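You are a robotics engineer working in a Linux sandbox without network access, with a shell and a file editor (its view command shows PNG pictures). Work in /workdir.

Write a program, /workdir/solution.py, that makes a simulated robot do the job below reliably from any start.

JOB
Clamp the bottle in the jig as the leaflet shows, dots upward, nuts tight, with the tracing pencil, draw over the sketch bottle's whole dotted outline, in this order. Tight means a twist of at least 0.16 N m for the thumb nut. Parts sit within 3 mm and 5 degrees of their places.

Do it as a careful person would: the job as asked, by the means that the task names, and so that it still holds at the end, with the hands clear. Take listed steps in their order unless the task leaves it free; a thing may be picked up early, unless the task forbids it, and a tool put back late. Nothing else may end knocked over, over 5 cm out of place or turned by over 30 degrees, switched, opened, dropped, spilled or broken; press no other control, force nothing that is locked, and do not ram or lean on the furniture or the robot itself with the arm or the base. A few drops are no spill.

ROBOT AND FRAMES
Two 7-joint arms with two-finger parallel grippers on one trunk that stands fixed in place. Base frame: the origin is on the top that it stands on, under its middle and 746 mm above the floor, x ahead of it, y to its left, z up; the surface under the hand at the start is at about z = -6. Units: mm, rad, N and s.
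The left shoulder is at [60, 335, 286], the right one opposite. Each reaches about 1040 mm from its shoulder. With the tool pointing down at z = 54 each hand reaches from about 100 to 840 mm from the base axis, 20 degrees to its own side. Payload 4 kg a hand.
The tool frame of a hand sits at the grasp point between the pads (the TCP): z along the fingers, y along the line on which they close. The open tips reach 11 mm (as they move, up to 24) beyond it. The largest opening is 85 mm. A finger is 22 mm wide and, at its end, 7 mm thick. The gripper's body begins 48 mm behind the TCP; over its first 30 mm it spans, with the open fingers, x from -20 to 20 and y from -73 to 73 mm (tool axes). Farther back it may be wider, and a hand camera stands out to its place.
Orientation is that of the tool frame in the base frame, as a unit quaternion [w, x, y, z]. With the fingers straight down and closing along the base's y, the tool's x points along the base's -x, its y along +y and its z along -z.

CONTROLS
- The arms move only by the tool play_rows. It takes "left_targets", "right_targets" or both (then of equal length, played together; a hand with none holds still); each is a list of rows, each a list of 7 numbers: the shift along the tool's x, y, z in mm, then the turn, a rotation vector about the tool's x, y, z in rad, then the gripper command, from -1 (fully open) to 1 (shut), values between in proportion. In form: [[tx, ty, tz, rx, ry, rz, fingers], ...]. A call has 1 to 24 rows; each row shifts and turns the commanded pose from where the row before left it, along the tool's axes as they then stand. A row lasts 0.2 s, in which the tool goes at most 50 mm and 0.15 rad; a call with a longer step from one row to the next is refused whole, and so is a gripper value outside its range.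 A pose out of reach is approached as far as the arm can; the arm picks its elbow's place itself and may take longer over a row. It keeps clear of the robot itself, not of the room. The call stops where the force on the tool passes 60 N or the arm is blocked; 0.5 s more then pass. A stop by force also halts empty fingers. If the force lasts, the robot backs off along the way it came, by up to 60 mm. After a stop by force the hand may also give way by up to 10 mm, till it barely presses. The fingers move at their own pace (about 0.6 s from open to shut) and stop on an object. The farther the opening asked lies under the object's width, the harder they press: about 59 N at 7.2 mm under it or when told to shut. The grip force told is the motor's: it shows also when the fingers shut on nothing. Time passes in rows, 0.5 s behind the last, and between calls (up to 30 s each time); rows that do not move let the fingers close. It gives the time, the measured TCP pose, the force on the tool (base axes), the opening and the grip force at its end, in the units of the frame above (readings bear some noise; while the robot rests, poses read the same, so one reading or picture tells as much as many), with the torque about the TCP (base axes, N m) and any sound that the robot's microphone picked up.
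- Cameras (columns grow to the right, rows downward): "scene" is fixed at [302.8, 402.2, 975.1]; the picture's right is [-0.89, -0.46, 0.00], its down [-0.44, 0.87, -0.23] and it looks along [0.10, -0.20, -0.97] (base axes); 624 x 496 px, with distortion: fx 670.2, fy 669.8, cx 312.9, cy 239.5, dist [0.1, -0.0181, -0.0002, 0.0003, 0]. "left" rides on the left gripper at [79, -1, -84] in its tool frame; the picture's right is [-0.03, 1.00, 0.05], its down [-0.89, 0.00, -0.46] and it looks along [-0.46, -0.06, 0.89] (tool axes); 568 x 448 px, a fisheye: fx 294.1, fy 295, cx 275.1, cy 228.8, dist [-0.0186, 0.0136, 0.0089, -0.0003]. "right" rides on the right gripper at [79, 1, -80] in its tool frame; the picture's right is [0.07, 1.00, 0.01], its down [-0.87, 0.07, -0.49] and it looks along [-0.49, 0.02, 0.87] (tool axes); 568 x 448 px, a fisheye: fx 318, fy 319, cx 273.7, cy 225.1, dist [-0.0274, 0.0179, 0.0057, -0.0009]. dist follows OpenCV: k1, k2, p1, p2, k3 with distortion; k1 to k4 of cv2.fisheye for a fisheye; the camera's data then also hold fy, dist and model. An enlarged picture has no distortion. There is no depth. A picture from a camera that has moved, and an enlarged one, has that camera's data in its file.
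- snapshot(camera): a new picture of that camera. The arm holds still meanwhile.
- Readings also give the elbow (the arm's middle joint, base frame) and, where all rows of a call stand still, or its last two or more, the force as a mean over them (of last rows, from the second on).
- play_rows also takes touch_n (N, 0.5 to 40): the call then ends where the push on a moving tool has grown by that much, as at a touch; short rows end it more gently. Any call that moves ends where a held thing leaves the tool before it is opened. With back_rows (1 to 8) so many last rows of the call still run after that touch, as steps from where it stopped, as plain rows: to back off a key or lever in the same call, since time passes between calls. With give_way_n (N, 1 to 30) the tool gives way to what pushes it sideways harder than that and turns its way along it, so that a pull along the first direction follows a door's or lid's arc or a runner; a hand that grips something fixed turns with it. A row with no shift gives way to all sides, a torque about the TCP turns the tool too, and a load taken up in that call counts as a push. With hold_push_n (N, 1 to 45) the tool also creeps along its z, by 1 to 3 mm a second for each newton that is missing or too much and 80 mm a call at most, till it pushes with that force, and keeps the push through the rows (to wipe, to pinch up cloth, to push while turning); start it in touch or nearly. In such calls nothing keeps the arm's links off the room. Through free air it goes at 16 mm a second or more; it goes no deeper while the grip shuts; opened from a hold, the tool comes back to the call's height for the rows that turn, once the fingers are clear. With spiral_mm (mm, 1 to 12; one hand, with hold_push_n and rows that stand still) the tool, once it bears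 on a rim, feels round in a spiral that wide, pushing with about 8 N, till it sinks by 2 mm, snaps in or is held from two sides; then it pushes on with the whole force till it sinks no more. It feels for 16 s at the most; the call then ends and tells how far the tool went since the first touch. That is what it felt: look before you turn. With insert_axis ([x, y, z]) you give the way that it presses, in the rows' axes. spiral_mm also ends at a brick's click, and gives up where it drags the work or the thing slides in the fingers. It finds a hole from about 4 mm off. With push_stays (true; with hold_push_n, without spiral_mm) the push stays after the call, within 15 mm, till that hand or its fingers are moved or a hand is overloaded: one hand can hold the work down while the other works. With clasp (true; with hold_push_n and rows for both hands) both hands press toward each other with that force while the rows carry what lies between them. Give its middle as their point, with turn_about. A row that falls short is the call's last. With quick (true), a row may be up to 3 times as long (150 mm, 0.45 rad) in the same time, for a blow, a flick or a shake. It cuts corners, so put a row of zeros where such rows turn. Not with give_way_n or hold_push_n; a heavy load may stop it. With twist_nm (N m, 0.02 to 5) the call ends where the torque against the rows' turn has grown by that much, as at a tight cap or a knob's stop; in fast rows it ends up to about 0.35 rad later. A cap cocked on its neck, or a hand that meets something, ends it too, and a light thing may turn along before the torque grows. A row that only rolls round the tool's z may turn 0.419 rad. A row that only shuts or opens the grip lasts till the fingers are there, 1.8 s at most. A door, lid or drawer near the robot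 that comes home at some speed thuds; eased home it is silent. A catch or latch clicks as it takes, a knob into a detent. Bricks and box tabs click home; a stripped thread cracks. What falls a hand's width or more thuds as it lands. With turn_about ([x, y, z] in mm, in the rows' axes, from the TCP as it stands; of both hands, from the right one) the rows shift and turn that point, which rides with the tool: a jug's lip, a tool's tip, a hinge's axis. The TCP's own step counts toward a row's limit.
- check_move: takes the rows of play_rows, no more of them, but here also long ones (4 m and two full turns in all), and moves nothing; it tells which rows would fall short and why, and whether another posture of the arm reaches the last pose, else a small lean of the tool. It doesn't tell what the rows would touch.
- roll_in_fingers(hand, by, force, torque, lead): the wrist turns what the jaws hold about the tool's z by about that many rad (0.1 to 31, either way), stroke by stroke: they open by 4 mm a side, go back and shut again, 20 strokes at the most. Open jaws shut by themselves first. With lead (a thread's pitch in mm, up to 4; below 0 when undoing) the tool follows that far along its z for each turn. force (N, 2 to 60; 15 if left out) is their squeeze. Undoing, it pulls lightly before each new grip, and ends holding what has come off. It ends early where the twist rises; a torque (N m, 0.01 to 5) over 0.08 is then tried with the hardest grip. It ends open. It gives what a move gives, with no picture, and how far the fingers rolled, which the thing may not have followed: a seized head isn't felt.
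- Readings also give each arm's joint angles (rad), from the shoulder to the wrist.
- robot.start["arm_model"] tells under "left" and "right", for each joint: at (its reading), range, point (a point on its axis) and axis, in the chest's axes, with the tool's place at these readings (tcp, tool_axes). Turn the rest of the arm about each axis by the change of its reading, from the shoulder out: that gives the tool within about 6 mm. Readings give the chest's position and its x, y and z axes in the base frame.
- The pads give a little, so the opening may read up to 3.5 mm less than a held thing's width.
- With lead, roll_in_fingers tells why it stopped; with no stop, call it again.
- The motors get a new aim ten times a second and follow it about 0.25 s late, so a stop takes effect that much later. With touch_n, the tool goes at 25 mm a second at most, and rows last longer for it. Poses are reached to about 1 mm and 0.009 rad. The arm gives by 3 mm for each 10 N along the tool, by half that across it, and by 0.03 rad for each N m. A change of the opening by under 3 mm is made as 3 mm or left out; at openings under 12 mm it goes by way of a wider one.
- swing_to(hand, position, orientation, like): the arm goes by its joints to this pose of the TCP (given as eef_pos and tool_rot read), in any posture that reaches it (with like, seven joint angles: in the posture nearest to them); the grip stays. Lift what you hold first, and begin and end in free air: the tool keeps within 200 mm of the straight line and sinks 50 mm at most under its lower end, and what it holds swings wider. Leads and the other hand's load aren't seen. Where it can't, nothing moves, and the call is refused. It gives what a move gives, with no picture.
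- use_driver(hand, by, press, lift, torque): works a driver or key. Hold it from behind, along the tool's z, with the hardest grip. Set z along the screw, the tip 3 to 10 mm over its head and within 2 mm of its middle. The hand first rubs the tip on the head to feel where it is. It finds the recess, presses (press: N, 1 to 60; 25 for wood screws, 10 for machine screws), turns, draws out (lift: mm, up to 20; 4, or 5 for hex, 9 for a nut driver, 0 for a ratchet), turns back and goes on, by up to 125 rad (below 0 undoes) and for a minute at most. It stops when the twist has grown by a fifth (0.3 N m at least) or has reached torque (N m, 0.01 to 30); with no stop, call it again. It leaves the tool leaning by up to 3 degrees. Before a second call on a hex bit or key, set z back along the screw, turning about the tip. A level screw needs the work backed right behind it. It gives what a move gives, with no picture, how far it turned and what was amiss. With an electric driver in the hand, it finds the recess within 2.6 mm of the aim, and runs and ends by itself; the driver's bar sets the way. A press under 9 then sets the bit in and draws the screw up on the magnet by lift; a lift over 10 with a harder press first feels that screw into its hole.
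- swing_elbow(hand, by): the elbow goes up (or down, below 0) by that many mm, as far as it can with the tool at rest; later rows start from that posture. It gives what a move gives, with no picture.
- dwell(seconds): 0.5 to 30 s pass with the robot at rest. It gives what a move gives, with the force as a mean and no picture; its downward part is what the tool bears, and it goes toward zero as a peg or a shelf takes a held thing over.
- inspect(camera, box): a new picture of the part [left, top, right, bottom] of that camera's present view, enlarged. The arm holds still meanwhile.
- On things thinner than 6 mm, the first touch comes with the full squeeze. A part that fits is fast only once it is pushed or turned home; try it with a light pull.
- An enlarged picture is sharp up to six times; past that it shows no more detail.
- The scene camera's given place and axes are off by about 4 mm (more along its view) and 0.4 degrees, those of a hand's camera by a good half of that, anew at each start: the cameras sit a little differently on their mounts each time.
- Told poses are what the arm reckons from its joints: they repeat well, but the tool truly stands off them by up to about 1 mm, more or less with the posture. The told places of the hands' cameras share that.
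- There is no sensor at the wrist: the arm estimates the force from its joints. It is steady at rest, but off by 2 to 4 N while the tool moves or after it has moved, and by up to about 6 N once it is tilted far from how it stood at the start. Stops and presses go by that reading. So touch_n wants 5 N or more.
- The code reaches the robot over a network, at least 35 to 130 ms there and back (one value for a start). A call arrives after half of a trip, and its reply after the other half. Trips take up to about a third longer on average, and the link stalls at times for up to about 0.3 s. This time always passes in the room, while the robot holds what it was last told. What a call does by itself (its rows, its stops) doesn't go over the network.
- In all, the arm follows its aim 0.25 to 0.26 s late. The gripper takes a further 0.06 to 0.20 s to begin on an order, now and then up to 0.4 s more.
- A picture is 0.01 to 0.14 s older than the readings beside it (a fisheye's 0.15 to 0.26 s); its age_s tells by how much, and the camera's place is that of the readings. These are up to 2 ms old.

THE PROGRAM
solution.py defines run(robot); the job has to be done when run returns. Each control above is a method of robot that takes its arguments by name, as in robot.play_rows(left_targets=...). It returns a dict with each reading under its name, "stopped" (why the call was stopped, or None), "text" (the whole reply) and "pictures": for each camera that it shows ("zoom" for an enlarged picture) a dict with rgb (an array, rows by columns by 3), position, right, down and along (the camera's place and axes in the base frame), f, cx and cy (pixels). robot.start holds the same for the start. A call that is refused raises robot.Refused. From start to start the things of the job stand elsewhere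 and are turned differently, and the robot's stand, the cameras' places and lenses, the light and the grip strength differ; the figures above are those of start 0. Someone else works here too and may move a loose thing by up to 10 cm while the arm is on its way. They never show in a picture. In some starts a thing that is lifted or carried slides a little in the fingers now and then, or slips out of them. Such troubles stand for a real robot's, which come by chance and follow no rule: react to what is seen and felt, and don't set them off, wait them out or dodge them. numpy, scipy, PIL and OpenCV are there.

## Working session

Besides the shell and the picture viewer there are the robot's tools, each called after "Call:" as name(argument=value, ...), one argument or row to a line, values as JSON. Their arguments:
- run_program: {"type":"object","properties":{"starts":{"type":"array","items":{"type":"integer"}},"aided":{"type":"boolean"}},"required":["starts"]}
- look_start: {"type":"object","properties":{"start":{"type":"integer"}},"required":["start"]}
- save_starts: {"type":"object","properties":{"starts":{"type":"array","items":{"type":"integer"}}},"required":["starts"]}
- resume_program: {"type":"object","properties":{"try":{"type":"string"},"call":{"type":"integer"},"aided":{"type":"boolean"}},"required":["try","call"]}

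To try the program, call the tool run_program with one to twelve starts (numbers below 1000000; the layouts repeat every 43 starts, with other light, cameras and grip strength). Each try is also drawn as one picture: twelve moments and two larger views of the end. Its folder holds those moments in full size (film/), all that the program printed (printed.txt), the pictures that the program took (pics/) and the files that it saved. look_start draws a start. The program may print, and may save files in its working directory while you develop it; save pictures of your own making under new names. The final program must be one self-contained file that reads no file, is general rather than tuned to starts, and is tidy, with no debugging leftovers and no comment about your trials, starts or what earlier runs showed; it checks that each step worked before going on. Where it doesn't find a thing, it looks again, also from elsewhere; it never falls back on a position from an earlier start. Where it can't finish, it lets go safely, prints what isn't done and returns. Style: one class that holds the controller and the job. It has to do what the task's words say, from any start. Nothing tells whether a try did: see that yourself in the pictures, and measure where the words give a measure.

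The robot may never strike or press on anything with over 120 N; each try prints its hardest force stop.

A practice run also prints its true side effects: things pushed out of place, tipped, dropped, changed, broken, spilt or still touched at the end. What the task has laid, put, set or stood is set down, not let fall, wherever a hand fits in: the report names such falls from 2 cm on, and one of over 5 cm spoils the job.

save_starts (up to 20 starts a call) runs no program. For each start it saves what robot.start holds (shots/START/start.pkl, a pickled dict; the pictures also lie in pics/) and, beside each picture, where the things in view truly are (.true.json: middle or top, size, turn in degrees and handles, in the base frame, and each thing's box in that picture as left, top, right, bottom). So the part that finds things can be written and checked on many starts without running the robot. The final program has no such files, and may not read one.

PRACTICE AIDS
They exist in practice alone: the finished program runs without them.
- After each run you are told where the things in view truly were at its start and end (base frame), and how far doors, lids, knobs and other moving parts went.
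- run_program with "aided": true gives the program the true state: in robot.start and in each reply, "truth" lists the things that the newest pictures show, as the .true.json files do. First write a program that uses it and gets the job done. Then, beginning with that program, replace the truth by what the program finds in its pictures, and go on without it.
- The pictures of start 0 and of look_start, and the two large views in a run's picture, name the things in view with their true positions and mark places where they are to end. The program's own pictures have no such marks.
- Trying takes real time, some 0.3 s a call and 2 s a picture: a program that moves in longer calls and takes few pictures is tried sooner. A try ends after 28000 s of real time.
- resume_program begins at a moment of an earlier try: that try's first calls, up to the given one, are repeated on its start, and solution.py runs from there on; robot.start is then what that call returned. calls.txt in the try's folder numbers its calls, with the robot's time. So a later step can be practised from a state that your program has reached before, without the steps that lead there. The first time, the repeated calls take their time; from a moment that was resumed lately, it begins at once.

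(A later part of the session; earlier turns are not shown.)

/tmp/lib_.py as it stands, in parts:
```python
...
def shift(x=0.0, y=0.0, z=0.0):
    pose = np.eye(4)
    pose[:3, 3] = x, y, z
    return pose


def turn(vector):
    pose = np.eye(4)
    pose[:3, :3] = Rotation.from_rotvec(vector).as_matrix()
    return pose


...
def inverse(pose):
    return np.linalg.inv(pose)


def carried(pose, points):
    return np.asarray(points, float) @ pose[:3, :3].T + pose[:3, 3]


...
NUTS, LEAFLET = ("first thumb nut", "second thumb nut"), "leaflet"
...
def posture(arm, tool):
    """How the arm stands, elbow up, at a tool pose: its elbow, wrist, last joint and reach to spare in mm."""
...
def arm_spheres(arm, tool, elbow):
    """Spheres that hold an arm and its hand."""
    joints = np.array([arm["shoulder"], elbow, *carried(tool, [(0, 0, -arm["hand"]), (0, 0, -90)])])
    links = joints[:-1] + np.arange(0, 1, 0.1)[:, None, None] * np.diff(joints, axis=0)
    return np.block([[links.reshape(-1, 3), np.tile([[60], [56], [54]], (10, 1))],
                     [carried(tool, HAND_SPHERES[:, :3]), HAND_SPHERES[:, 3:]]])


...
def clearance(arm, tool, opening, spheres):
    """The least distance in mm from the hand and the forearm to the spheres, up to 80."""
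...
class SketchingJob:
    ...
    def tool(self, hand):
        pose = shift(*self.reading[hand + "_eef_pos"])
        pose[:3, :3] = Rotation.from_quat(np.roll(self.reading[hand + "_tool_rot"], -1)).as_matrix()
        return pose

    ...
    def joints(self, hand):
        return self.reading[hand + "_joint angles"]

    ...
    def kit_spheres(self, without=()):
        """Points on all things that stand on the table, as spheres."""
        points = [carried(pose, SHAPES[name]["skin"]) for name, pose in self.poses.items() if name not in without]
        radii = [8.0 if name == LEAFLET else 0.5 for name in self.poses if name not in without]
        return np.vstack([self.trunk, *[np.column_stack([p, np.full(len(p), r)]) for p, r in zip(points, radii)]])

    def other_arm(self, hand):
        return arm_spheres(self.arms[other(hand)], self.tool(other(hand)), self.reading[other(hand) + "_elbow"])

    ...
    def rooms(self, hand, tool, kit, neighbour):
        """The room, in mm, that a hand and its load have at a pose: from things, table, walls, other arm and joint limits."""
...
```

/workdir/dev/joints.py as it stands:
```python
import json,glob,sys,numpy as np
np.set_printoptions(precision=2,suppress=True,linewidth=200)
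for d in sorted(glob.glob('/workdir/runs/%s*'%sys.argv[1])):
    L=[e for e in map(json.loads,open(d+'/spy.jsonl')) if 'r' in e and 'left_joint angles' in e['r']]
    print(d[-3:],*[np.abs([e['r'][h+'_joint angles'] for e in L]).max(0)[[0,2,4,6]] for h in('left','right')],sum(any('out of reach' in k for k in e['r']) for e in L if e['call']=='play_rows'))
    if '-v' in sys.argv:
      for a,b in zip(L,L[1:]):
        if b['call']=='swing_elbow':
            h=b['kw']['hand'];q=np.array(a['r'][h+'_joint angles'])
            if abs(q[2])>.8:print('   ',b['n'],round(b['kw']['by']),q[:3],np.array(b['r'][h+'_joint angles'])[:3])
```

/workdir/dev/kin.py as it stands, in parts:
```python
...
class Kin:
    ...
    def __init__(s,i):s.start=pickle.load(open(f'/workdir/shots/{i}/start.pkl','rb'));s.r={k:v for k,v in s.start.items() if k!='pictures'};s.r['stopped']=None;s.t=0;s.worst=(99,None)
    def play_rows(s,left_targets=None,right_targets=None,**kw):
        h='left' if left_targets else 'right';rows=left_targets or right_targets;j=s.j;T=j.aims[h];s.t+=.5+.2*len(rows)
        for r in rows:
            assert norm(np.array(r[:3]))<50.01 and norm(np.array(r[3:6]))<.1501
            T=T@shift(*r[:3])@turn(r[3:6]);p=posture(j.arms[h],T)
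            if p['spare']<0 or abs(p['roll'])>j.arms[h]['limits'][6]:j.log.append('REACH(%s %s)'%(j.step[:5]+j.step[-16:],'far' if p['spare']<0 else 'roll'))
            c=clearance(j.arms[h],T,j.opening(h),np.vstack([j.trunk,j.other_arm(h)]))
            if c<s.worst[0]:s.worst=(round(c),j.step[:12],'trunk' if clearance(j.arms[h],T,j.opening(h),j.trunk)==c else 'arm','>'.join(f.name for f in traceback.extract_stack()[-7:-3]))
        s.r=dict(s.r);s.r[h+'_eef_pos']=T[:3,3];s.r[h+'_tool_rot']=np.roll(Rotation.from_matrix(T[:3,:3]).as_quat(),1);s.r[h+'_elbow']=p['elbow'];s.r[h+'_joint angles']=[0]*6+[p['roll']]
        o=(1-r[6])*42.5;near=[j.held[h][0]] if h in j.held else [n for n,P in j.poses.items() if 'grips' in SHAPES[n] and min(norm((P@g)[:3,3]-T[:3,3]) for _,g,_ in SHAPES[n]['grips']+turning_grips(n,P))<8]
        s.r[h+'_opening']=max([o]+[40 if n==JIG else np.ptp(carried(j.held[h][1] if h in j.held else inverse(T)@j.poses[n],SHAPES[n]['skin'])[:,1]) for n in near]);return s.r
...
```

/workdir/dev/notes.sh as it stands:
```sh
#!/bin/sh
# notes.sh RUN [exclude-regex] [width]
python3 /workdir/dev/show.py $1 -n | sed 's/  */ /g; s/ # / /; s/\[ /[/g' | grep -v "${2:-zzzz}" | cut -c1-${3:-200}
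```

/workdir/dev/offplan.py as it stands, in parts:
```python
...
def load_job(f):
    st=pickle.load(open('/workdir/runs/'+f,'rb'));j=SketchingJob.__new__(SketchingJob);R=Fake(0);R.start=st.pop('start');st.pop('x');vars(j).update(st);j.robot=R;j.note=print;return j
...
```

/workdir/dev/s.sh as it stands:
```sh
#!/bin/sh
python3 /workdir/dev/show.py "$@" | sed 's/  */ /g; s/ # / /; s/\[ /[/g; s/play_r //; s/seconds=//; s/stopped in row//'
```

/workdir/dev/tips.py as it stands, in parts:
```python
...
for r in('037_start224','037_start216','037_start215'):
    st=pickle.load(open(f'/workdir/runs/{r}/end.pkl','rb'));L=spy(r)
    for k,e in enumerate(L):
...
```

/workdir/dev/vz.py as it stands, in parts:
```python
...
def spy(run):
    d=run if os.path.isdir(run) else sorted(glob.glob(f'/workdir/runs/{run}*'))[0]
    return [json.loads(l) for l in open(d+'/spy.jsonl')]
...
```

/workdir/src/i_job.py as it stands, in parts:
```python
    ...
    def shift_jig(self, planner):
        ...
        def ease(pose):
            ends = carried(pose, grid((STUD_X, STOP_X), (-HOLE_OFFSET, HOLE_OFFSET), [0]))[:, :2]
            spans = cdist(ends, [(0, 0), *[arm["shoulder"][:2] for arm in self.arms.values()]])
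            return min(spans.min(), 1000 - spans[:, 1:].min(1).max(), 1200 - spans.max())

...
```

```bash
cd /workdir/dev && export OMP_NUM_THREADS=1 && python3 joints.py 041; python3 joints.py 040;  python3 joints.py 041_start350 -v | head -24; grep -l "leant" ../runs/0[34]*/spy.jsonl; grep -h swing_to ../runs/*/spy.jsonl | python3 -c "
import sys,json
for l in sys.stdin:
    e=json.loads(l)
    if e.get('call')=='swing_to':print('like' in e['kw'],str(e['r'].get('refused'))[:200])
" | sort | uniq -c
```

```text
349 [1.81 1.24 1.02 2.75] [1.46 1.09 0.84 2.7 ] 0
350 [2.6  1.24 1.06 2.68] [3.06 3.04 0.85 2.79] 10
353 [1.71 1.23 0.78 2.46] [1.97 1.07 0.55 3.06] 0
355 [1.43 1.1  1.42 2.64] [2.08 1.07 0.54 2.49] 0
358 [1.16 1.28 1.13 2.74] [1.54 0.67 1.23 2.42] 0
360 [1.68 0.63 0.45 2.84] [1.29 0.63 1.23 2.41] 0
364 [1.69 0.67 0.41 2.45] [2.32 1.5  0.83 2.75] 0
367 [1.89 1.35 0.5  2.65] [1.84 1.2  0.66 2.77] 0
368 [2.13 0.57 0.83 2.83] [1.23 1.17 1.   2.63] 0
370 [1.61 1.11 0.57 2.37] [1.77 1.38 0.59 2.62] 0
371 [1.61 0.61 0.76 2.47] [2.21 1.03 0.4  2.81] 1
372 [1.7  0.96 0.65 2.53] [1.4  0.6  0.39 2.29] 0
301 [2.08 0.85 0.55 2.45] [1.42 0.5  0.51 2.28] 0
303 [1.87 1.26 0.33 2.9 ] [0.87 2.63 1.15 3.07] 25
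304 [1.69 0.97 0.96 2.65] [1.38 1.1  0.74 2.59] 0
309 [1.97 0.91 1.28 2.29] [1.1  1.09 0.92 2.52] 0
311 [1.39 1.24 1.05 2.06] [1.24 0.89 0.4  2.57] 0
314 [1.45 1.1  0.53 2.46] [1.49 0.86 0.94 2.67] 0
319 [2.26 1.33 0.61 2.48] [2.13 0.48 1.6  2.26] 0
320 [1.45 0.52 2.11 2.46] [1.87 1.01 1.   2.51] 0
322 [1.87 1.32 1.41 2.86] [1.64 1.08 0.91 2.62] 0
337 [2.1  0.96 0.62 2.42] [1.5  1.25 0.52 2.91] 0
339 [1.29 0.51 0.75 2.35] [1.61 0.88 0.9  2.5 ] 0
342 [1.82 1.16 0.81 2.48] [1.48 1.26 1.08 3.  ] 0
350 [2.6  1.24 1.06 2.68] [3.06 3.04 0.85 2.79] 10
    72 42 [-0.16  0.13  0.96] [-0.16  0.13  0.96]
    74 61 [-0.82  0.34 -1.41] [-0.65  0.19 -1.06]
    76 44 [-0.19  0.18 -0.92] [-0.2   0.18 -0.92]
    78 44 [ 0.24  0.18 -0.8 ] [ 0.24  0.18 -0.8 ]
    196 63 [-0.43 -0.37  0.98] [-0.95 -0.2   0.69]
    198 48 [-1.19 -0.22  1.2 ] [-1.32 -0.17  1.13]
    200 70 [-1.88  0.5   1.11] [-2.14  0.38  0.66]
    416 53 [-1.02 -0.28  0.92] [-1.25 -0.22  0.79]
    418 46 [-1.68  0.2   1.12] [-1.72  0.19  1.06]
    420 60 [-1.94  0.45  0.97] [-2.13  0.38  0.67]
    474 41 [-1.88  0.13  0.83] [-1.87  0.12  0.83]
    490 46 [-0.8  -0.22 -0.85] [-0.74 -0.2  -0.82]
    492 59 [-0.96 -0.29 -1.59] [-1.15 -0.13 -1.95]
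    494 62 [-1.41 -0.38 -2.08] [-1.81 -0.25 -2.63]
    498 44 [-1.54 -0.25 -2.56] [-1.54 -0.25 -2.56]
    507 44 [-1.75 -0.23 -2.62] [-1.75 -0.23 -2.62]
    509 43 [-1.78 -0.24 -2.62] [-1.78 -0.24 -2.62]
    529 60 [-1.58 -0.47 -2.33] [-1.86 -0.39 -2.7 ]
    688 58 [-1.62 -0.43 -2.33] [-1.92 -0.35 -2.75]
    690 44 [-1.94 -0.38 -2.77] [-1.94 -0.38 -2.77]
    715 69 [-1.65 -0.6  -2.33] [-1.99 -0.49 -2.83]
    874 58 [-0.95 -0.33 -2.02] [-1.33 -0.21 -2.53]
    884 44 [-1.48 -0.27 -2.6 ] [-1.47 -0.27 -2.6 ]
../runs/041_start355/spy.jsonl
     37 False None
     12 False it found no way there; nothing moved
```

```bash
cd /workdir/dev && export OMP_NUM_THREADS=1; cat > replay.py <<'E'
from offplan import *
import json
def log(run):
    return {e['n']:e for e in map(json.loads,open(f'/workdir/runs/{run}/spy.jsonl')) if 'r' in e and 'left_eef_pos' in e['r']}
E
cat > /tmp/t4.py <<'E'
import sys;sys.path.insert(0,'/workdir/dev')
from replay import *
run='041_start350';j=load_job(run+'/end.pkl');L=log(run);ns=sorted(L)
for n in (983,1106,1109):
    j.reading=L[ns[ns.index(n)-1]]['r'];h='right';T=j.tool(h);arm=j.arms[h]
    print(n,'left',j.tool('left')[:3,3],j.reading['left_elbow'],'elbow',j.reading['right_elbow'],posture(arm,T)['elbow'],'after',L[n]['r']['right_elbow'])
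    for r in [[0]*7]+L[n]['kw']['right_targets'][:5]:
        T=T@shift(*r[:3])@turn(r[3:6]);S=arm_spheres(arm,T,posture(arm,T)['elbow']);D=cdist(S[:,:3],j.trunk[:,:3])-S[:,3:]-j.trunk[:,3];a,b=np.unravel_index(D.argmin(),D.shape)
        print('  ',T[:3,3].round(),T[:3,2],j.rooms(h,T,j.kit_spheres(),j.other_arm(h)).round(),'trunk',D.min().round(),S[a].round(),j.trunk[b].round())
run='041_start355';j=load_job(run+'/trouble2.pkl');L=log(run)
print(L[967]['r']['stopped'],[ (k,v) for k,v in L[967]['r'].items() if 'lean' in k or 'reach' in k or 'sound' in k])
B=inverse(j.poses[LEAFLET]);arm=j.arms['left'];print('shoulder',carried(B,arm['shoulder']))
for n in range(902,969):
    if n in L and ('left_targets' in L[n]['kw'] or L[n]['kw'].get('hand')=='left'):
        j.reading=L[n]['r'];p=posture(arm,j.tool('left'));print(n,L[n]['call'][:5],carried(B,j.reading['left_elbow']).round(),carried(B,p['elbow']).round(),np.array(j.joints('left')),round(clearance(arm,j.tool('left'),0,j.kit_spheres())))
E
python3 /tmp/t4.py
```

```text
983 left [187.   27.  182.5] [76.9, 239.2, 696.1] elbow [-26.1, -120.0, 641.0] [  28.23 -115.19  646.32] after [-18.0, -98.1, 628.1]
   [ 96.  88. 243.] [ 0.35 -0.27 -0.9 ] [  35.  219.  425.   14. 1622.  408.] trunk -138.0 [  60. -330.  286.   60.] [  60. -330.  286.   78.]
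   [ 58. 105. 236.] [ 0.36 -0.28 -0.89] [  37.  210.  452.   29. 1439.  404.] trunk -138.0 [  60. -330.  286.   60.] [  60. -330.  286.   78.]
   [ 16.  95. 234.] [ 0.37 -0.29 -0.88] [  11.  206.  471.   67. 1351.  397.] trunk -138.0 [  60. -330.  286.   60.] [  60. -330.  286.   78.]
   [ 26. 103. 248.] [ 0.27 -0.35 -0.9 ] [  25.  219.  458.   23. 1106.  386.] trunk -138.0 [  60. -330.  286.   60.] [  60. -330.  286.   78.]
   [ 40.  97. 220.] [ 0.32 -0.4  -0.86] [  16.  191.  467.   20. 1133.  406.] trunk -138.0 [  60. -330.  286.   60.] [  60. -330.  286.   78.]
   [ 54.  93. 195.] [ 0.36 -0.45 -0.82] [  20.  166.  477.   16. 1138.  425.] trunk -138.0 [  60. -330.  286.   60.] [  60. -330.  286.   78.]
1106 left [185.7  27.1 181.5] [54.2, 230.1, 693.9] elbow [96.1, -214.1, 689.1] [  40.07 -230.37  694.22] after [-63.0, -179.9, 659.1]
   [ 28.  47. 375.] [ 0.16 -0.1  -0.98] [  10.  356.  373.   21. 1169.  485.] trunk -138.0 [  60. -330.  286.   60.] [  60. -330.  286.   78.]
   [ 20.  61. 390.] [ 0.15 -0.08 -0.99] [  15.  372.  378.   19. 1055.  458.] trunk -138.0 [  60. -330.  286.   60.] [  60. -330.  286.   78.]
   [ 11.  75. 406.] [ 0.13 -0.06 -0.99] [ 19. 389. 384.  18. 931. 432.] trunk -138.0 [  60. -330.  286.   60.] [  60. -330.  286.   78.]
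   [  2.  89. 423.] [ 0.11 -0.04 -0.99] [ 25. 406. 390.  16. 798. 405.] trunk -138.0 [  60. -330.  286.   60.] [  60. -330.  286.   78.]
   [  9.  86. 382.] [ 0.15 -0.12 -0.98] [ 22. 362. 399.  14. 919. 409.] trunk -138.0 [  60. -330.  286.   60.] [  60. -330.  286.   78.]
   [ 16.  83. 343.] [ 0.18 -0.19 -0.96] [  22.  320.  411.   11. 1011.  413.] trunk -138.0 [  60. -330.  286.   60.] [  60. -330.  286.   78.]
1109 left [185.7  27.1 181.6] [54.2, 230.1, 693.9] elbow [-61.9, -179.8, 660.0] [  26.6  -173.48  675.05] after [-61.9, -179.8, 660.0]
   [ 12.  85. 362.] [ 0.17 -0.16 -0.97] [ 23. 341. 406.  12. 953. 410.] trunk -138.0 [  60. -330.  286.   60.] [  60. -330.  286.   78.]
   [ 23.  89. 381.] [ 0.19 -0.17 -0.97] [ 25. 359. 408.   4. 723. 385.] trunk -138.0 [  60. -330.  286.   60.] [  60. -330.  286.   78.]
   [ 37.  57. 390.] [ 0.14 -0.13 -0.98] [ 25. 369. 378.   1. 933. 367.] trunk -138.0 [  60. -330.  286.   60.] [  60. -330.  286.   78.]
   [ 46.  24. 400.] [ 0.1  -0.08 -0.99] [  10.  380.  350.    5. 1071.  348.] trunk -138.0 [  60. -330.  286.   60.] [  60. -330.  286.   78.]
   [ 52. -10. 411.] [ 0.05 -0.04 -1.  ] [  12.  393.  327.   15. 1143.  328.] trunk -138.0 [  60. -330.  286.   60.] [  60. -330.  286.   78.]
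   [ 53. -45. 424.] [-0. -0. -1.] [  25.  408.  314.   32. 1148.  309.] trunk -138.0 [  60. -330.  286.   60.] [  60. -330.  286.   78.]
stopped in row 7 (left hand): the arm was blocked (upper arm on something outside); the commanded pose is now the measured one [('the left upper arm leant on something, up to 81 N', '')]
shoulder [-614.3    87.73  291.9 ]
903 play_ [-494.   99.  695.] [-508.   57.  698.] [ 0.63  0.3  -0.41  2.03 -0.1   0.54  0.77] 42
904 play_ [-383.  161.  636.] [-421.   39.  663.] [ 0.41  0.62 -0.73  2.05  0.16 -0.05  1.44] 42
905 swing [-406.   98.  657.] [-422.   40.  663.] [ 0.66  0.53 -0.36  2.05  1.33 -0.23  0.2 ] 42
906 play_ [-343.   17.  605.] [-340.   28.  605.] [ 0.96  0.73  0.09  2.05  0.84 -0.82  1.21] 25
907 play_ [-308.  -19.  560.] [-304.   -6.  560.] [ 1.03  0.88  0.09  1.87  0.76 -0.78  1.2 ] 5
908 play_ [-300.  -23.  548.] [-295.   -8.  549.] [ 1.03  0.91  0.09  1.87  0.73 -0.81  1.23] 5
909 play_ [-299.  -22.  547.] [-294.   -8.  547.] [ 1.03  0.92  0.09  1.87  0.73 -0.82  1.23] 5
910 play_ [-297.  -22.  546.] [-293.   -8.  546.] [ 1.03  0.92  0.09  1.87  0.73 -0.83  1.24] 5
911 play_ [-296.  -23.  545.] [-292.   -8.  545.] [ 1.03  0.93  0.09  1.88  0.72 -0.84  1.24] 5
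912 play_ [-296.  -23.  544.] [-291.   -8.  544.] [ 1.03  0.93  0.09  1.88  0.72 -0.84  1.25] 5
965 play_ [-302.  -23.  552.] [-298.   -9.  552.] [ 1.04  0.9   0.09  1.87  0.73 -0.78  1.22] 3
966 play_ [-363.   22.  623.] [-360.   33.  623.] [ 0.96  0.66  0.09  2.04  0.9  -0.76  1.13] 40
967 play_ [-379.  175.  630.] [-434.   34.  668.] [ 0.36  0.65 -0.88  2.04  1.42  0.16  0.03] 42
968 swing [-392.  149.  644.] [-434.   34.  668.] [ 0.44  0.59 -0.74  2.04  1.1   0.07  0.31] 42
```

```bash
cd /workdir/dev && export OMP_NUM_THREADS=1 && cat > /tmp/t5.py <<'E'
import sys;sys.path.insert(0,'/workdir/dev')
import json,numpy as np,glob
np.set_printoptions(precision=1,suppress=True,linewidth=220)
for d in sorted(glob.glob('/workdir/runs/041_*')):
    E=list(map(json.loads,open(d+'/spy.jsonl')));on=0
    for e in E:
        t=e.get('note','')
        if t.startswith('screw'):h=t.split()[1];o='left' if h=='right' else 'right';head=' '.join(t.split()[3:]);on=1
        elif t.startswith('hold') and on==1:on=2;head+=' '+' '.join(t.split()).split(']')[0]+']';O=[];F=[];P=[]
        elif on==2 and (t.startswith('run down') or t.startswith('TROUBLE')):
            print(d[-3:],e['n'],head,'grip',g,t[:7],'n',len(O),'open',np.array(O[::max(1,len(O)//4)]+O[-1:]),'helperFz',np.array(F[::max(1,len(F)//3)]+F[-1:])[:,2].round(),'moved',np.subtract(P[-1],P[0]));on=0
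        elif on==2 and 'r' in e and h+'_targets' in e['kw']:
            rows=e['kw'][h+'_targets']
            if len(rows)==1 and not any(rows[0][:6]) and rows[0][6]>.5:O.append(e['r'][h+'_opening']);g=e['r'][h+'_finger_force'];F.append(e['r'][o+'_wrist_force']);P.append(e['r'][o+'_eef_pos'])
E
python3 /tmp/t5.py | sed 's/  */ /g; s/\[ /[/g'
```

```text
349 508 9 [76.49 -2.58 111.33] hold [-1.2 -1.7 20.5] grip 51.1 run dow n 14 open [23.1 23.8 24.1 23.8 23.1 24.1] helperFz [18. 21. 21. 22. 21.] moved [0.4 -0.4 0. ]
349 685 9 [75. -2.98 111.33] hold [-2.9 -2. 22.1] grip 52.3 run dow n 14 open [23.1 23.8 24.1 23.8 23.8 23.8] helperFz [22. 22. 22. 20. 22.] moved [0.2 -0.1 0.1]
350 476 9 [74.39 -0.35 112.89] hold [-3.3 1.4 22.3] grip 1.9 TROUBLE n 2 open [23.2 19.2 19.2] helperFz [22. 22. 22.] moved [-2.3 2.2 -0.1]
350 599 9 [74.39 -0.35 112.89] hold [-2.2 2.6 21.1] grip 38.7 run dow n 13 open [23.7 23.2 23.7 24. 24. 24. ] helperFz [22. 21. 22. 22. 22.] moved [-0.9 -0.1 -0.3]
350 785 9 [74.65 -0.61 112.89] hold [-0.6 1.7 22.5] grip 34.5 run dow n 14 open [23.7 23.7 23.7 23.2 23.7 24. ] helperFz [22. 22. 23. 23. 22.] moved [0. 0.1 0. ]
353 558 9 [74.39 0.35 112.89] hold [-0.5 2.6 22.8] grip 37.7 run dow n 14 open [23.6 23.6 23.2 23.6 23.9 23.6] helperFz [23. 23. 22. 23. 23.] moved [-0.5 -0.5 -0.1]
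353 733 9 [74.39 -0.35 112.89] hold [-2.4 0.9 23.2] grip 38.2 run dow n 14 open [23.6 23.6 23.2 23.6 23.9 23.6] helperFz [23. 23. 23. 22. 22.] moved [0.1 -0.7 0.1]
355 537 9 [75. -8.46 111.51] hold [1.4 3.6 20.5] grip 18.8 run dow n 14 open [23.5 23.5 24.1 23.5 23.2 24.1] helperFz [24. 17. 20. 20. 21.] moved [1.3 -0.3 0.4]
355 758 5 [75. -8.46 111.51] hold [-0.2 6.2 21.5] grip 17.0 run dow n 28 open [23.5 23.2 23.2 23.5 23.2] helperFz [22. 21. 20. 20. 20.] moved [1.5 -1.1 0. ]
358 436 9 [74.3 0. 112.89] hold [-5.1 0.7 20.2] grip 79.4 TROUBLE n 1 open [27.2 27.2] helperFz [20. 20.] moved [0. 0. 0.]
358 535 9 [74.3 0. 112.89] hold [-3.6 2.4 21. ] grip 50.6 run dow n 14 open [23.6 23.2 23.6 23.6 23.9 23.6] helperFz [20. 20. 20. 20. 20.] moved [0.8 -0.6 0.5]
358 718 9 [74.39 0.35 112.89] hold [-3.2 0.3 22.3] grip 49.1 run dow n 14 open [23.6 23.2 23.2 23.6 23.9 23.2] helperFz [22. 22. 22. 22. 22.] moved [0.2 -0.5 -0.1]
360 455 9 [74.3 0. 112.89] hold [-1.9 -5.9 25.2] grip 20.3 run dow n 14 open [23.1 23.8 23.8 23.8 23.1 24.1] helperFz [26. 5. 5. 5. 5.] moved [0.6 -0.1 1. ]
360 624 9 [74.3 0. 112.89] hold [-0.6 -4.5 22.8] grip 19.9 run dow n 14 open [23.8 23.1 23.8 24.1 23.8 23.8] helperFz [22. 22. 22. 22. 22.] moved [1. 0.3 -0.2]
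364 474 9 [77.58 -1.49 111.33] hold [1.2 -0.8 19.5] grip 33.9 run dow n 14 open [23.6 23.2 23.6 23.9 23.6 23.6] helperFz [20. 3. 3. 4. 4.] moved [-0.5 1.1 0.3]
364 669 9 [77.58 -1.49 111.33] hold [0.3 -1.5 28.4] grip 42.6 run dow n 14 open [23.6 23.9 23.6 23.2 23.6 23.6] helperFz [23. 28. 28. 29. 30.] moved [0.5 0.1 0.4]
367 617 9 [88.45 7.76 107.89] hold [4.2 2.9 23.7] grip 19.4 run dow n 15 open [23.1 23.7 23.9 23.7 23.1 23.7] helperFz [23. 4. 4. 4.] moved [-1.6 0.6 0.7]
367 799 9 [79.23 7.32 111.51] hold [1.1 1.2 24.8] grip 19.1 run dow n 14 open [23.1 23.7 23.7 23.7 23.1 23.9] helperFz [25. 24. 24. 24. 24.] moved [-0.3 1. -0.2]Traceback (most recent call last):
  File "/tmp/t5.py", line 11, in <module>
    print(d[-3:],e['n'],head,'grip',g,t[:7],'n',len(O),'open',np.array(O[::max(1,len(O)//4)]+O[-1:]),'helperFz',np.array(F[::max(1,len(F)//3)]+F[-1:])[:,2].round(),'moved',np.subtract(P[-1],P[0]));on=0
                                                                                                                ~~~~~~~~~~~~~~~~~~~~~~~~~~~~~~~~~~~~~~^^^^^
IndexError: too many indices for array: array is 1-dimensional, but 2 were indexed
```

```bash
cd /workdir/dev && export OMP_NUM_THREADS=1 && for a in "350 456 471" "358 417 431" "371 405 421"; do set -- $a; echo == $1; ./notes.sh 041_start$1 | awk -v a=$2 '$1>a-40 && $1<a+45' | grep -E "screw|sight jig" | cut -c1-90; ./s.sh 041_start$1 $2 $3 -t | cut -c1-130 | grep -v dwell; done
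```

```text
== 350
426 sight jig base 0.84 [-0.25 1.56 -0.78] [-0. -0. -0.07]
428 sight jig base 0.86 [0.08 -0.02 -0.2 ] [-0. -0. -0.]
479 screw right 10.631702350487684 9 [74.39 -0.35 112.89]
496 sight jig base 0.23 [6.75 4.81 -0.72] [0. 0. -2.54]
456 l t613.3 [250.6,-51.3,110.0] F[1.9,-1.8,1.6] o36.0/0 T[0.17,-0.19,-0.06]
457 l t614.3 [249.4,-51.2,109.6] F[0.2,0.6,2.1] o23.2/34 T[-0.04,-0.17,0.00]
458 l twist_nm=0.7 t618.5 [250.2,-51.8,109.9] F[2.9,0.8,6.2] o23.2/34 T[0.02,0.39,0.03]
459 l t620.4 [250.1,-51.7,109.7] F[0.9,0.3,0.6] o36.0/0 T[0.07,0.31,0.00]
460 l t624.6 [249.3,-51.6,109.6] F[1.7,0.2,1.8] o36.0/0 T[0.22,0.21,-0.05]
461 l t625.6 [249.5,-50.2,110.2] F[0.0,4.0,5.7] o19.2/2 T[0.26,-0.01,-0.05]
462 l t627.0 [249.4,-49.9,110.2] F[-0.5,1.1,1.0] o36.0/0 T[0.13,-0.10,-0.01]
463 l t628.2 [249.4,-51.2,129.2] F[0.0,-0.2,-0.3] o36.0/0 T[0.29,-0.10,0.05]
464 l t630.6 [250.5,-51.9,128.4] F[0.1,0.3,-1.0] o36.0/0 T[0.09,0.01,-0.02]
465 r t632.6 [144.9,59.0,121.2] F[-0.9,2.1,-2.3] o0.0/51 T[-0.41,-0.43,-0.21]
466 r t635.4 [104.4,84.3,212.6] F[-0.9,2.3,-2.8] o0.0/50 T[-0.36,-0.52,-0.33]
467 r t637.5 [56.7,-70.3,347.6] F[-2.1,1.8,-0.7] o0.0/51 T[-0.32,-0.47,0.11]
468 r t639.5 [138.9,-181.9,449.1] F[-2.6,2.4,0.3] o0.0/51 T[-0.30,-0.53,0.21]
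469 r t642.2 [196.5,-430.7,449.0] F[-0.9,2.0,-0.4] o0.0/50 T[-0.41,-0.39,0.05]
470 swing_ r by=88.8962409107736 t644.9 [196.4,-430.6,449.0] F[-0.5,2.4,-0.9] o0.0/51 T[-0.41,-0.29,0.00] {'right hand out of reac
471 r t647.6 [-60.4,-451.1,447.5] F[-1.7,1.7,0.3] o0.0/50 T[-0.22,-0.47,0.09]
== 358
383 sight jig base 0.9 [0.75 -1.17 0.4 ] [0. 0. 0.1]
385 sight jig base 0.88 [-0.01 0.01 -0.08] [0. 0. -0.01]
439 screw right 19.979999999999997 9 [74.3 0. 112.89]
443 sight jig base 0.87 [-1.69 -0.31 0.69] [0. 0. -0.07]
445 sight jig base 0.9 [0. 0.05 0.14] [0. 0. 0.01]
417 l t546.7 [339.3,66.0,103.8] F[-4.5,0.6,10.6] o0.0/78 T[-0.05,-0.07,-0.09]
418 l t547.7 [338.8,65.9,103.2] F[-6.2,2.0,20.2] o0.0/78 T[-0.03,-0.03,-0.07]
419 l t548.6 [338.7,65.9,103.1] F[-5.1,0.8,20.2] o0.0/78 T[-0.04,-0.07,-0.05]
420 l t549.4 [338.7,65.8,103.1] F[-5.1,0.7,20.2] o0.0/78 T[-0.03,-0.06,-0.06]
420 hold [-5.1 0.7 20.2] [-0.33 -0.93 -3.53] 0.0
421 r t551.0 [479.2,32.4,106.3] F[-1.2,0.3,3.1] o36.0/0 T[-0.05,-0.18,-0.19]
422 r t553.5 [479.1,32.6,104.6] F[-1.8,1.4,0.6] o36.0/0 T[-0.31,-0.18,0.09]
423 r t555.2 [480.6,32.8,105.4] F[0.3,2.4,-0.2] o27.2/79 T[-0.22,-0.24,-0.82]
424 r t556.7 [480.8,32.5,105.5] F[-2.3,0.6,-0.8] o36.4/0 T[-0.11,-0.27,-0.02]
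425 r t557.7 [478.7,33.1,125.3] F[-0.1,0.8,0.2] o36.4/0 T[-0.09,0.05,-0.16]
426 r t560.1 [478.8,33.4,125.5] F[0.0,1.0,0.7] o36.4/0 T[-0.16,0.12,-0.15]
427 l t562.8 [339.3,66.9,118.4] F[-0.7,0.3,0.6] o0.0/62 T[-0.16,0.07,-0.15]
428 l t564.8 [311.4,66.8,216.8] F[0.1,-1.0,-0.1] o0.0/62 T[0.01,0.18,-0.11]
429 l t567.0 [266.2,73.9,243.4] F[-0.7,0.4,-0.5] o0.0/62 T[-0.10,0.04,-0.06]
430 l t569.2 [365.3,205.2,243.7] F[-1.1,0.4,-0.1] o0.0/62 T[-0.16,-0.06,-0.14]
431 l t571.3 [387.1,368.3,243.2] F[-1.2,-0.5,1.1] o0.0/62 T[0.03,-0.24,0.05]
== 371
366 sight jig base 0.82 [0.5 0.27 1.02] [0. 0. -0.16]
368 sight jig base 0.83 [-0.02 -0.03 -0.11] [0. 0. 0.06]
383 sight jig base 0.92 [1.15 0.5 -1.37] [0. -0. -0.06]
385 sight jig base 0.92 [0.03 -0.01 -0.07] [0. -0. -0.01]
387 screw left 26.858227965572823 9 [74.3 0. 112.89]
391 sight jig base 0.78 [-0.24 -0.61 -0.03] [0. -0. 0.07]
393 sight jig base 0.84 [0.03 0.06 -0.07] [0. -0. -0.]
429 screw left 19.979999999999997 9 [74.39 0.35 112.89]
435 sight jig base 0.19 [8.43 -10.87 2.13] [-0. 0. 1.48]
405 r touch_n=10 t592.8 [376.4,-333.7,112.2] F[-0.7,1.0,0.3] o0.0/25 T[-0.07,-0.25,0.18]
406 r touch_n=8 t594.6 [377.9,-334.7,99.4] F[-1.5,1.5,0.4] o0.0/26 T[-0.16,-0.28,0.20] STOP: 5 (right hand): the force on the tool
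407 r t595.6 [378.0,-334.9,99.0] F[-1.1,1.4,8.8] o0.0/23 T[-0.16,-0.31,0.21]
408 r t596.7 [378.0,-334.6,98.8] F[-2.7,1.5,19.1] o0.0/23 T[-0.17,-0.24,0.20]
409 r t597.5 [377.9,-334.6,98.7] F[-1.9,1.4,21.7] o0.0/23 T[-0.18,-0.30,0.19]
410 r t598.3 [377.9,-334.5,98.7] F[-1.9,1.4,21.6] o0.0/22 T[-0.16,-0.29,0.20]
410 hold [-1.9 1.4 21.6] [1.52 -0.67 -2.16] 0.0
411 l t599.1 [299.5,-212.0,100.7] F[1.5,-0.8,1.1] o36.4/0 T[0.07,0.20,0.21]
412 l t601.5 [297.7,-213.0,101.5] F[-1.1,-0.1,3.6] o36.7/0 T[0.10,0.13,-0.06]
413 l t603.2 [298.2,-211.2,101.8] F[-1.6,2.7,4.6] o23.5/19 T[0.19,-0.04,-0.09]
414 l twist_nm=0.7 t607.8 [298.7,-211.2,101.2] F[-1.5,3.3,6.4] o23.5/19 T[0.22,0.05,-0.03]
415 l t609.2 [298.6,-211.1,101.3] F[0.0,-1.5,-0.2] o36.4/0 T[0.21,0.07,-0.07]
416 l t613.4 [294.6,-208.3,95.4] F[-6.5,4.4,-3.1] o37.1/0 T[0.48,0.25,0.02]
417 l t614.4 [300.1,-211.5,100.4] F[-0.2,0.9,1.6] o20.1/0 T[0.13,0.08,-0.07]
418 l t615.6 [299.8,-211.4,100.2] F[-1.2,0.6,1.0] o36.4/0 T[0.13,0.08,-0.14]
419 l t616.6 [300.4,-211.8,119.9] F[-0.2,0.2,-2.3] o36.0/0 T[0.04,-0.01,-0.02]
420 l t619.0 [300.1,-212.5,120.1] F[1.0,0.2,-0.7] o36.0/0 T[-0.06,0.32,-0.09]
421 r t620.8 [375.6,-333.2,112.9] F[-0.4,1.1,-2.2] o0.0/26 T[0.16,-0.19,0.10]
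```

```bash
cd /workdir/dev && export OMP_NUM_THREADS=1 && for a in "350 455 461" "371 411 417" "371 491 497" "358 421 423" "350 543 548" "371 541 547"; do set -- $a; echo == $1; ./s.sh 041_start$1 $2 $3 -j | cut -c1-260 | grep -v dwell; done;  ./s.sh 041_start358 396 412 | cut -c1-120 | grep -v dwell | head -12
```

```text
== 350
455 l t610.9 [249.9,-51.6,109.2] F[0.9,-0.2,1.7] o36.0/0 q[0.89,0.56,-0.32,1.85,0.25,0.77,-0.26]
456 l t613.3 [250.6,-51.3,110.0] F[1.9,-1.8,1.6] o36.0/0 q[1.12,0.53,0.01,1.87,-0.00,0.74,-1.23]
457 l t614.3 [249.4,-51.2,109.6] F[0.2,0.6,2.1] o23.2/34 q[1.11,0.53,0.01,1.86,-0.01,0.75,-1.22]
458 l twist_nm=0.7 t618.5 [250.2,-51.8,109.9] F[2.9,0.8,6.2] o23.2/34 q[0.68,0.63,-0.64,1.84,0.50,0.84,0.71]
459 l t620.4 [250.1,-51.7,109.7] F[0.9,0.3,0.6] o36.0/0 q[0.68,0.63,-0.64,1.84,0.50,0.84,0.71]
460 l t624.6 [249.3,-51.6,109.6] F[1.7,0.2,1.8] o36.0/0 q[1.12,0.53,0.02,1.86,-0.01,0.75,-1.22]
461 l t625.6 [249.5,-50.2,110.2] F[0.0,4.0,5.7] o19.2/2 q[1.12,0.53,0.02,1.86,-0.01,0.76,-1.22]
== 371
411 l t599.1 [299.5,-212.0,100.7] F[1.5,-0.8,1.1] o36.4/0 q[1.09,0.87,-0.12,1.21,0.10,1.08,-0.08]
412 l t601.5 [297.7,-213.0,101.5] F[-1.1,-0.1,3.6] o36.7/0 q[1.24,0.86,0.17,1.22,-0.15,1.09,-1.12]
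413 l t603.2 [298.2,-211.2,101.8] F[-1.6,2.7,4.6] o23.5/19 q[1.23,0.86,0.17,1.22,-0.15,1.09,-1.12]
414 l twist_nm=0.7 t607.8 [298.7,-211.2,101.2] F[-1.5,3.3,6.4] o23.5/19 q[0.95,0.90,-0.42,1.20,0.37,1.12,0.94]
415 l t609.2 [298.6,-211.1,101.3] F[0.0,-1.5,-0.2] o36.4/0 q[0.95,0.90,-0.42,1.20,0.37,1.12,0.94]
416 l t613.4 [294.6,-208.3,95.4] F[-6.5,4.4,-3.1] o37.1/0 q[1.22,0.87,0.14,1.22,-0.14,1.09,-1.13]
417 l t614.4 [300.1,-211.5,100.4] F[-0.2,0.9,1.6] o20.1/0 q[1.23,0.86,0.15,1.22,-0.13,1.08,-1.13]
== 371
491 l t743.7 [322.0,-206.6,100.7] F[-0.8,-0.9,-1.1] o36.0/0 q[1.10,0.87,-0.04,1.19,0.04,1.08,0.86]
492 l t746.2 [322.1,-206.5,100.9] F[-1.4,-0.6,-1.5] o36.0/0 q[1.23,0.87,0.23,1.20,-0.20,1.10,-0.19]
493 l t747.2 [321.2,-207.3,101.6] F[-1.1,-1.5,0.7] o23.1/19 q[1.23,0.87,0.23,1.20,-0.20,1.09,-0.18]
494 l twist_nm=0.7 t751.8 [324.9,-209.5,101.3] F[3.8,-4.8,0.4] o23.1/19 q[0.96,0.90,-0.33,1.18,0.29,1.10,1.90]
495 l t753.2 [324.7,-209.5,101.7] F[0.1,0.0,0.2] o36.4/0 q[0.96,0.90,-0.33,1.18,0.29,1.10,1.90]
496 l t757.5 [313.6,-200.3,99.8] F[-10.7,15.4,4.8] o36.0/0 q[1.23,0.87,0.23,1.21,-0.21,1.12,-0.17]
497 l t758.5 [313.7,-203.3,101.0] F[-11.5,10.6,3.1] o19.0/1 q[1.24,0.87,0.23,1.21,-0.21,1.11,-0.18]
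== 358
421 r t551.0 [479.2,32.4,106.3] F[-1.2,0.3,3.1] o36.0/0 q[0.74,0.77,0.06,1.39,-0.05,0.99,0.02]
422 r t553.5 [479.1,32.6,104.6] F[-1.8,1.4,0.6] o36.0/0 q[0.57,0.79,-0.26,1.38,0.22,1.00,1.01]
423 r t555.2 [480.6,32.8,105.4] F[0.3,2.4,-0.2] o27.2/79 q[0.57,0.79,-0.25,1.38,0.21,1.00,0.99]
== 350
543 l touch_n=8 t756.1 [146.2,63.4,106.1] F[-1.7,0.8,-0.4] o0.0/52 q[1.25,0.40,-0.56,2.42,1.04,0.72,0.58] STOP: 5 (left hand): the force on the tool changed by as much as was asked; the commanded pose now lies on the row's line, as far along as the tool got {'
544 l t757.1 [146.2,63.3,105.9] F[-1.6,2.7,10.5] o0.0/54 q[1.26,0.40,-0.56,2.42,1.05,0.72,0.57]
545 l t758.1 [146.0,63.5,105.8] F[-2.1,4.8,22.7] o0.0/53 q[1.26,0.40,-0.56,2.42,1.06,0.72,0.55]
546 l t758.9 [145.3,64.3,105.5] F[-2.2,2.6,21.6] o0.0/52 q[1.26,0.40,-0.56,2.43,1.06,0.72,0.55]
547 l t759.7 [145.3,64.3,105.5] F[-2.2,2.6,21.1] o0.0/53 q[1.26,0.40,-0.56,2.43,1.06,0.72,0.55]
547 hold [-2.2 2.6 21.1] [-1.16 1.42 -4.32] 0.0
548 r t760.5 [233.5,-52.4,108.8] F[-1.5,1.6,0.2] o36.5/0 q[-1.85,-0.39,-2.70,2.17,-0.29,0.63,0.05]
== 371
541 l t823.5 [325.6,-208.4,102.4] F[0.4,-0.4,0.6] o36.4/0 q[1.11,0.87,0.01,1.19,-0.01,1.08,0.60]
542 l t824.7 [324.8,-208.7,102.8] F[-0.2,-0.1,1.9] o23.1/19 q[1.11,0.87,0.01,1.19,-0.01,1.08,0.60]
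543 l twist_nm=0.7 t827.1 [324.6,-208.6,102.6] F[-1.8,1.9,2.6] o23.1/18 q[0.98,0.89,-0.27,1.18,0.24,1.10,1.65]
544 l t828.5 [324.5,-208.5,102.6] F[0.6,-0.5,-1.6] o36.4/0 q[0.98,0.89,-0.27,1.18,0.24,1.10,1.65]
545 l t831.7 [325.3,-208.4,102.3] F[0.4,1.0,2.1] o36.4/1 q[1.11,0.87,0.00,1.19,-0.00,1.08,0.60]
546 l t833.3 [324.6,-208.9,102.6] F[-0.5,-1.9,2.9] o23.5/19 q[1.11,0.87,-0.00,1.19,-0.00,1.08,0.60]
547 l twist_nm=0.7 t835.7 [324.3,-208.7,102.3] F[-2.6,2.3,3.9] o23.5/19 q[0.98,0.89,-0.28,1.18,0.24,1.10,1.64]
397 r t513.8 [479.8,34.3,107.7] F[-0.4,0.9,-0.2] o36.0/0
398 r t514.6 [479.8,33.0,105.4] F[0.2,0.9,0.2] o36.0/0
400 r t516.6 [479.7,34.5,107.6] F[-1.1,1.2,-0.7] o36.0/0
401 r t517.5 [479.5,32.6,105.5] F[0.5,3.3,-0.1] o36.0/0
403 r t519.5 [480.2,34.3,107.5] F[-0.5,1.5,-1.2] o36.0/0
404 r t520.3 [479.8,32.6,105.5] F[-0.2,1.8,0.5] o36.0/0
405 r t522.7 [479.4,32.4,105.6] F[-1.0,1.0,0.9] o36.0/0
406 l t524.4 [176.4,628.1,245.1] F[-0.3,0.2,-0.1] o0.0/63
407 l t527.3 [280.3,575.9,245.2] F[-0.8,-0.1,0.7] o0.0/62
408 swing_ l by=40.34686447877141 t528.2 [280.1,575.8,244.9] F[-0.6,0.0,0.7] o0.0/62 {'left hand out of reach, approache
409 l t530.2 [371.3,437.6,244.7] F[-0.8,0.1,0.0] o0.0/62
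410 l t532.4 [384.6,273.4,244.1] F[-1.0,0.4,1.1] o0.0/62
```

```bash
cd /workdir/dev && export OMP_NUM_THREADS=1; cat > /tmp/t6.py <<'E'
import json,glob,re,numpy as np,sys
np.set_printoptions(precision=0,suppress=True,linewidth=260)
for s in sys.argv[1:]:
    for l in open(f'/workdir/runs/{s}/spy.jsonl'):
        e=json.loads(l);t=e.get('note','')
        if t.startswith('screw'):h=t.split()[1];k=t.split()[3]
        if 'r' in e and 'left_opening' in e['r']:r=e['r']
        if t.startswith('twists'):
            w=np.array(list(map(float,re.findall(r'-?\d+\.\d*',t))));n=len(w)//4*4
            print(s[-3:],e['n'],k,'grip',r[h+'_finger_force'],' '.join('%d'%v for v in w[-n:].reshape(-1,4).mean(1)*100))
E
python3 /tmp/t6.py 041_start367 041_start371 041_start364 041_start355 041_start360 040_start309 040_start337; ./s.sh 041_start367 950 966 -t | cut -c1-110
```

```text
367 698 9 grip 34.0 1 4 -7 -7 10 -3 -11 9 -5 0 18 4 29
367 1067 9 grip 34.1 -3 6 -5 -18 -5 -10 -21 -6 -11 -10 23 12 12 17 4 5 23 11 6 15 2 10 16 4 11 15 -4 5 13 -2 18 18 7 15 17 14 7 21 1 3 17 1 -2 25 6 13 22 2 3 13 15
367 1133 9 grip 33.7 30
371 685 5 grip 32.8 9 17 12 8 24 19 20
371 851 9 grip 32.5 -4 12 -2 -5 10 -1 -2 6 5 6 39
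364 554 9 grip 89.7 8 9 -2 -6 -4 0 10 11 12 1 8 21 34
364 748 9 grip 89.1 2 2 -6 10 3 -12 4 -5 -5 17 25 28
355 603 9 grip 42.9 -6 3 4 -4 0 3 0 14 10 32
355 826 5 grip 42.9 11 8 3 4 5 -3 0 10 7 33
360 526 9 grip 34.9 -3 3 5 4 7 5 -3 0 5 6 38
360 694 9 grip 35.1 -4 6 6 -2 3 1 -10 4 3 -8 30
309 586 9 grip 36.8 -10 -6 1 2 1 5 6 4 13 12 25 27
309 850 9 grip 36.7 4 6 1 18 11 2 4 5 0 5 6 -1 5 0 -3 7 0 1 3 2 0 7 -2 -5 9 1 0 3 13 6 35
337 704 9 grip 95.1 -3 -6 -2 -4 0 2 -2 -4 6 -14 -11 -10 4 2 -5 2 6 -1 7 9 6 -13 -1 -7 -10 -2 -8 -1 -5 -11 -3 3 1 -2 29
337 952 5 grip 94.5 0 -6 -3 -2 -4 0 -1 6 5 15 36
950 l t1311.0 [146.2,-69.3,104.0] F[-0.1,-2.9,0.8] o23.9/33 T[0.39,0.02,0.01]
951 l t1311.8 [146.2,-69.3,104.0] F[-0.1,-1.1,1.7] o23.7/34 T[0.29,0.08,0.00]
952 l t1312.5 [146.4,-69.6,104.0] F[-0.1,-1.0,2.0] o23.1/34 T[0.10,-0.01,0.06]
953 l t1313.3 [146.3,-69.4,104.0] F[-0.3,-0.2,0.7] o23.7/35 T[0.06,0.00,0.18]
954 l t1314.1 [146.3,-69.4,104.0] F[-1.2,-1.1,0.6] o23.9/34 T[0.28,-0.01,0.14]
955 l t1314.8 [146.4,-69.5,104.0] F[-0.1,-2.3,1.7] o23.9/34 T[0.40,0.15,0.00]
956 l t1315.6 [146.4,-69.6,104.0] F[0.3,-0.6,1.1] o23.7/34 T[0.26,-0.03,-0.06]
957 l t1316.4 [146.4,-69.6,104.0] F[0.1,-1.4,2.1] o23.1/33 T[0.36,0.13,-0.08]
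958 l t1317.2 [146.4,-69.7,104.0] F[-0.2,-1.3,3.5] o23.7/34 T[0.23,0.03,0.13]
959 l t1317.9 [146.4,-69.7,104.0] F[0.0,-2.9,1.7] o23.9/33 T[0.46,0.01,0.10]
960 l t1318.7 [146.5,-69.5,104.0] F[-0.5,-1.9,1.2] o23.9/33 T[0.43,0.19,-0.09]
961 l t1319.5 [146.5,-69.5,104.0] F[0.6,-1.5,2.7] o23.7/34 T[0.41,0.18,0.01]
962 l t1320.2 [146.5,-69.5,104.0] F[-1.8,-2.7,1.7] o23.1/34 T[0.45,-0.11,-0.03]
963 l t1321.2 [146.5,-69.5,104.0] F[-0.1,-1.6,0.6] o36.4/0 T[0.29,0.03,-0.19]
964 l t1323.6 [146.4,-69.7,103.8] F[-0.1,-2.8,1.2] o36.4/0 T[0.59,0.10,-0.05]
965 l t1324.7 [146.4,-69.6,103.9] F[-0.1,-2.2,1.5] o23.9/34 T[0.56,0.04,0.04]
966 l t1325.5 [146.2,-69.5,103.9] F[-1.5,-0.5,0.7] o23.7/33 T[0.33,-0.16,0.00]
```

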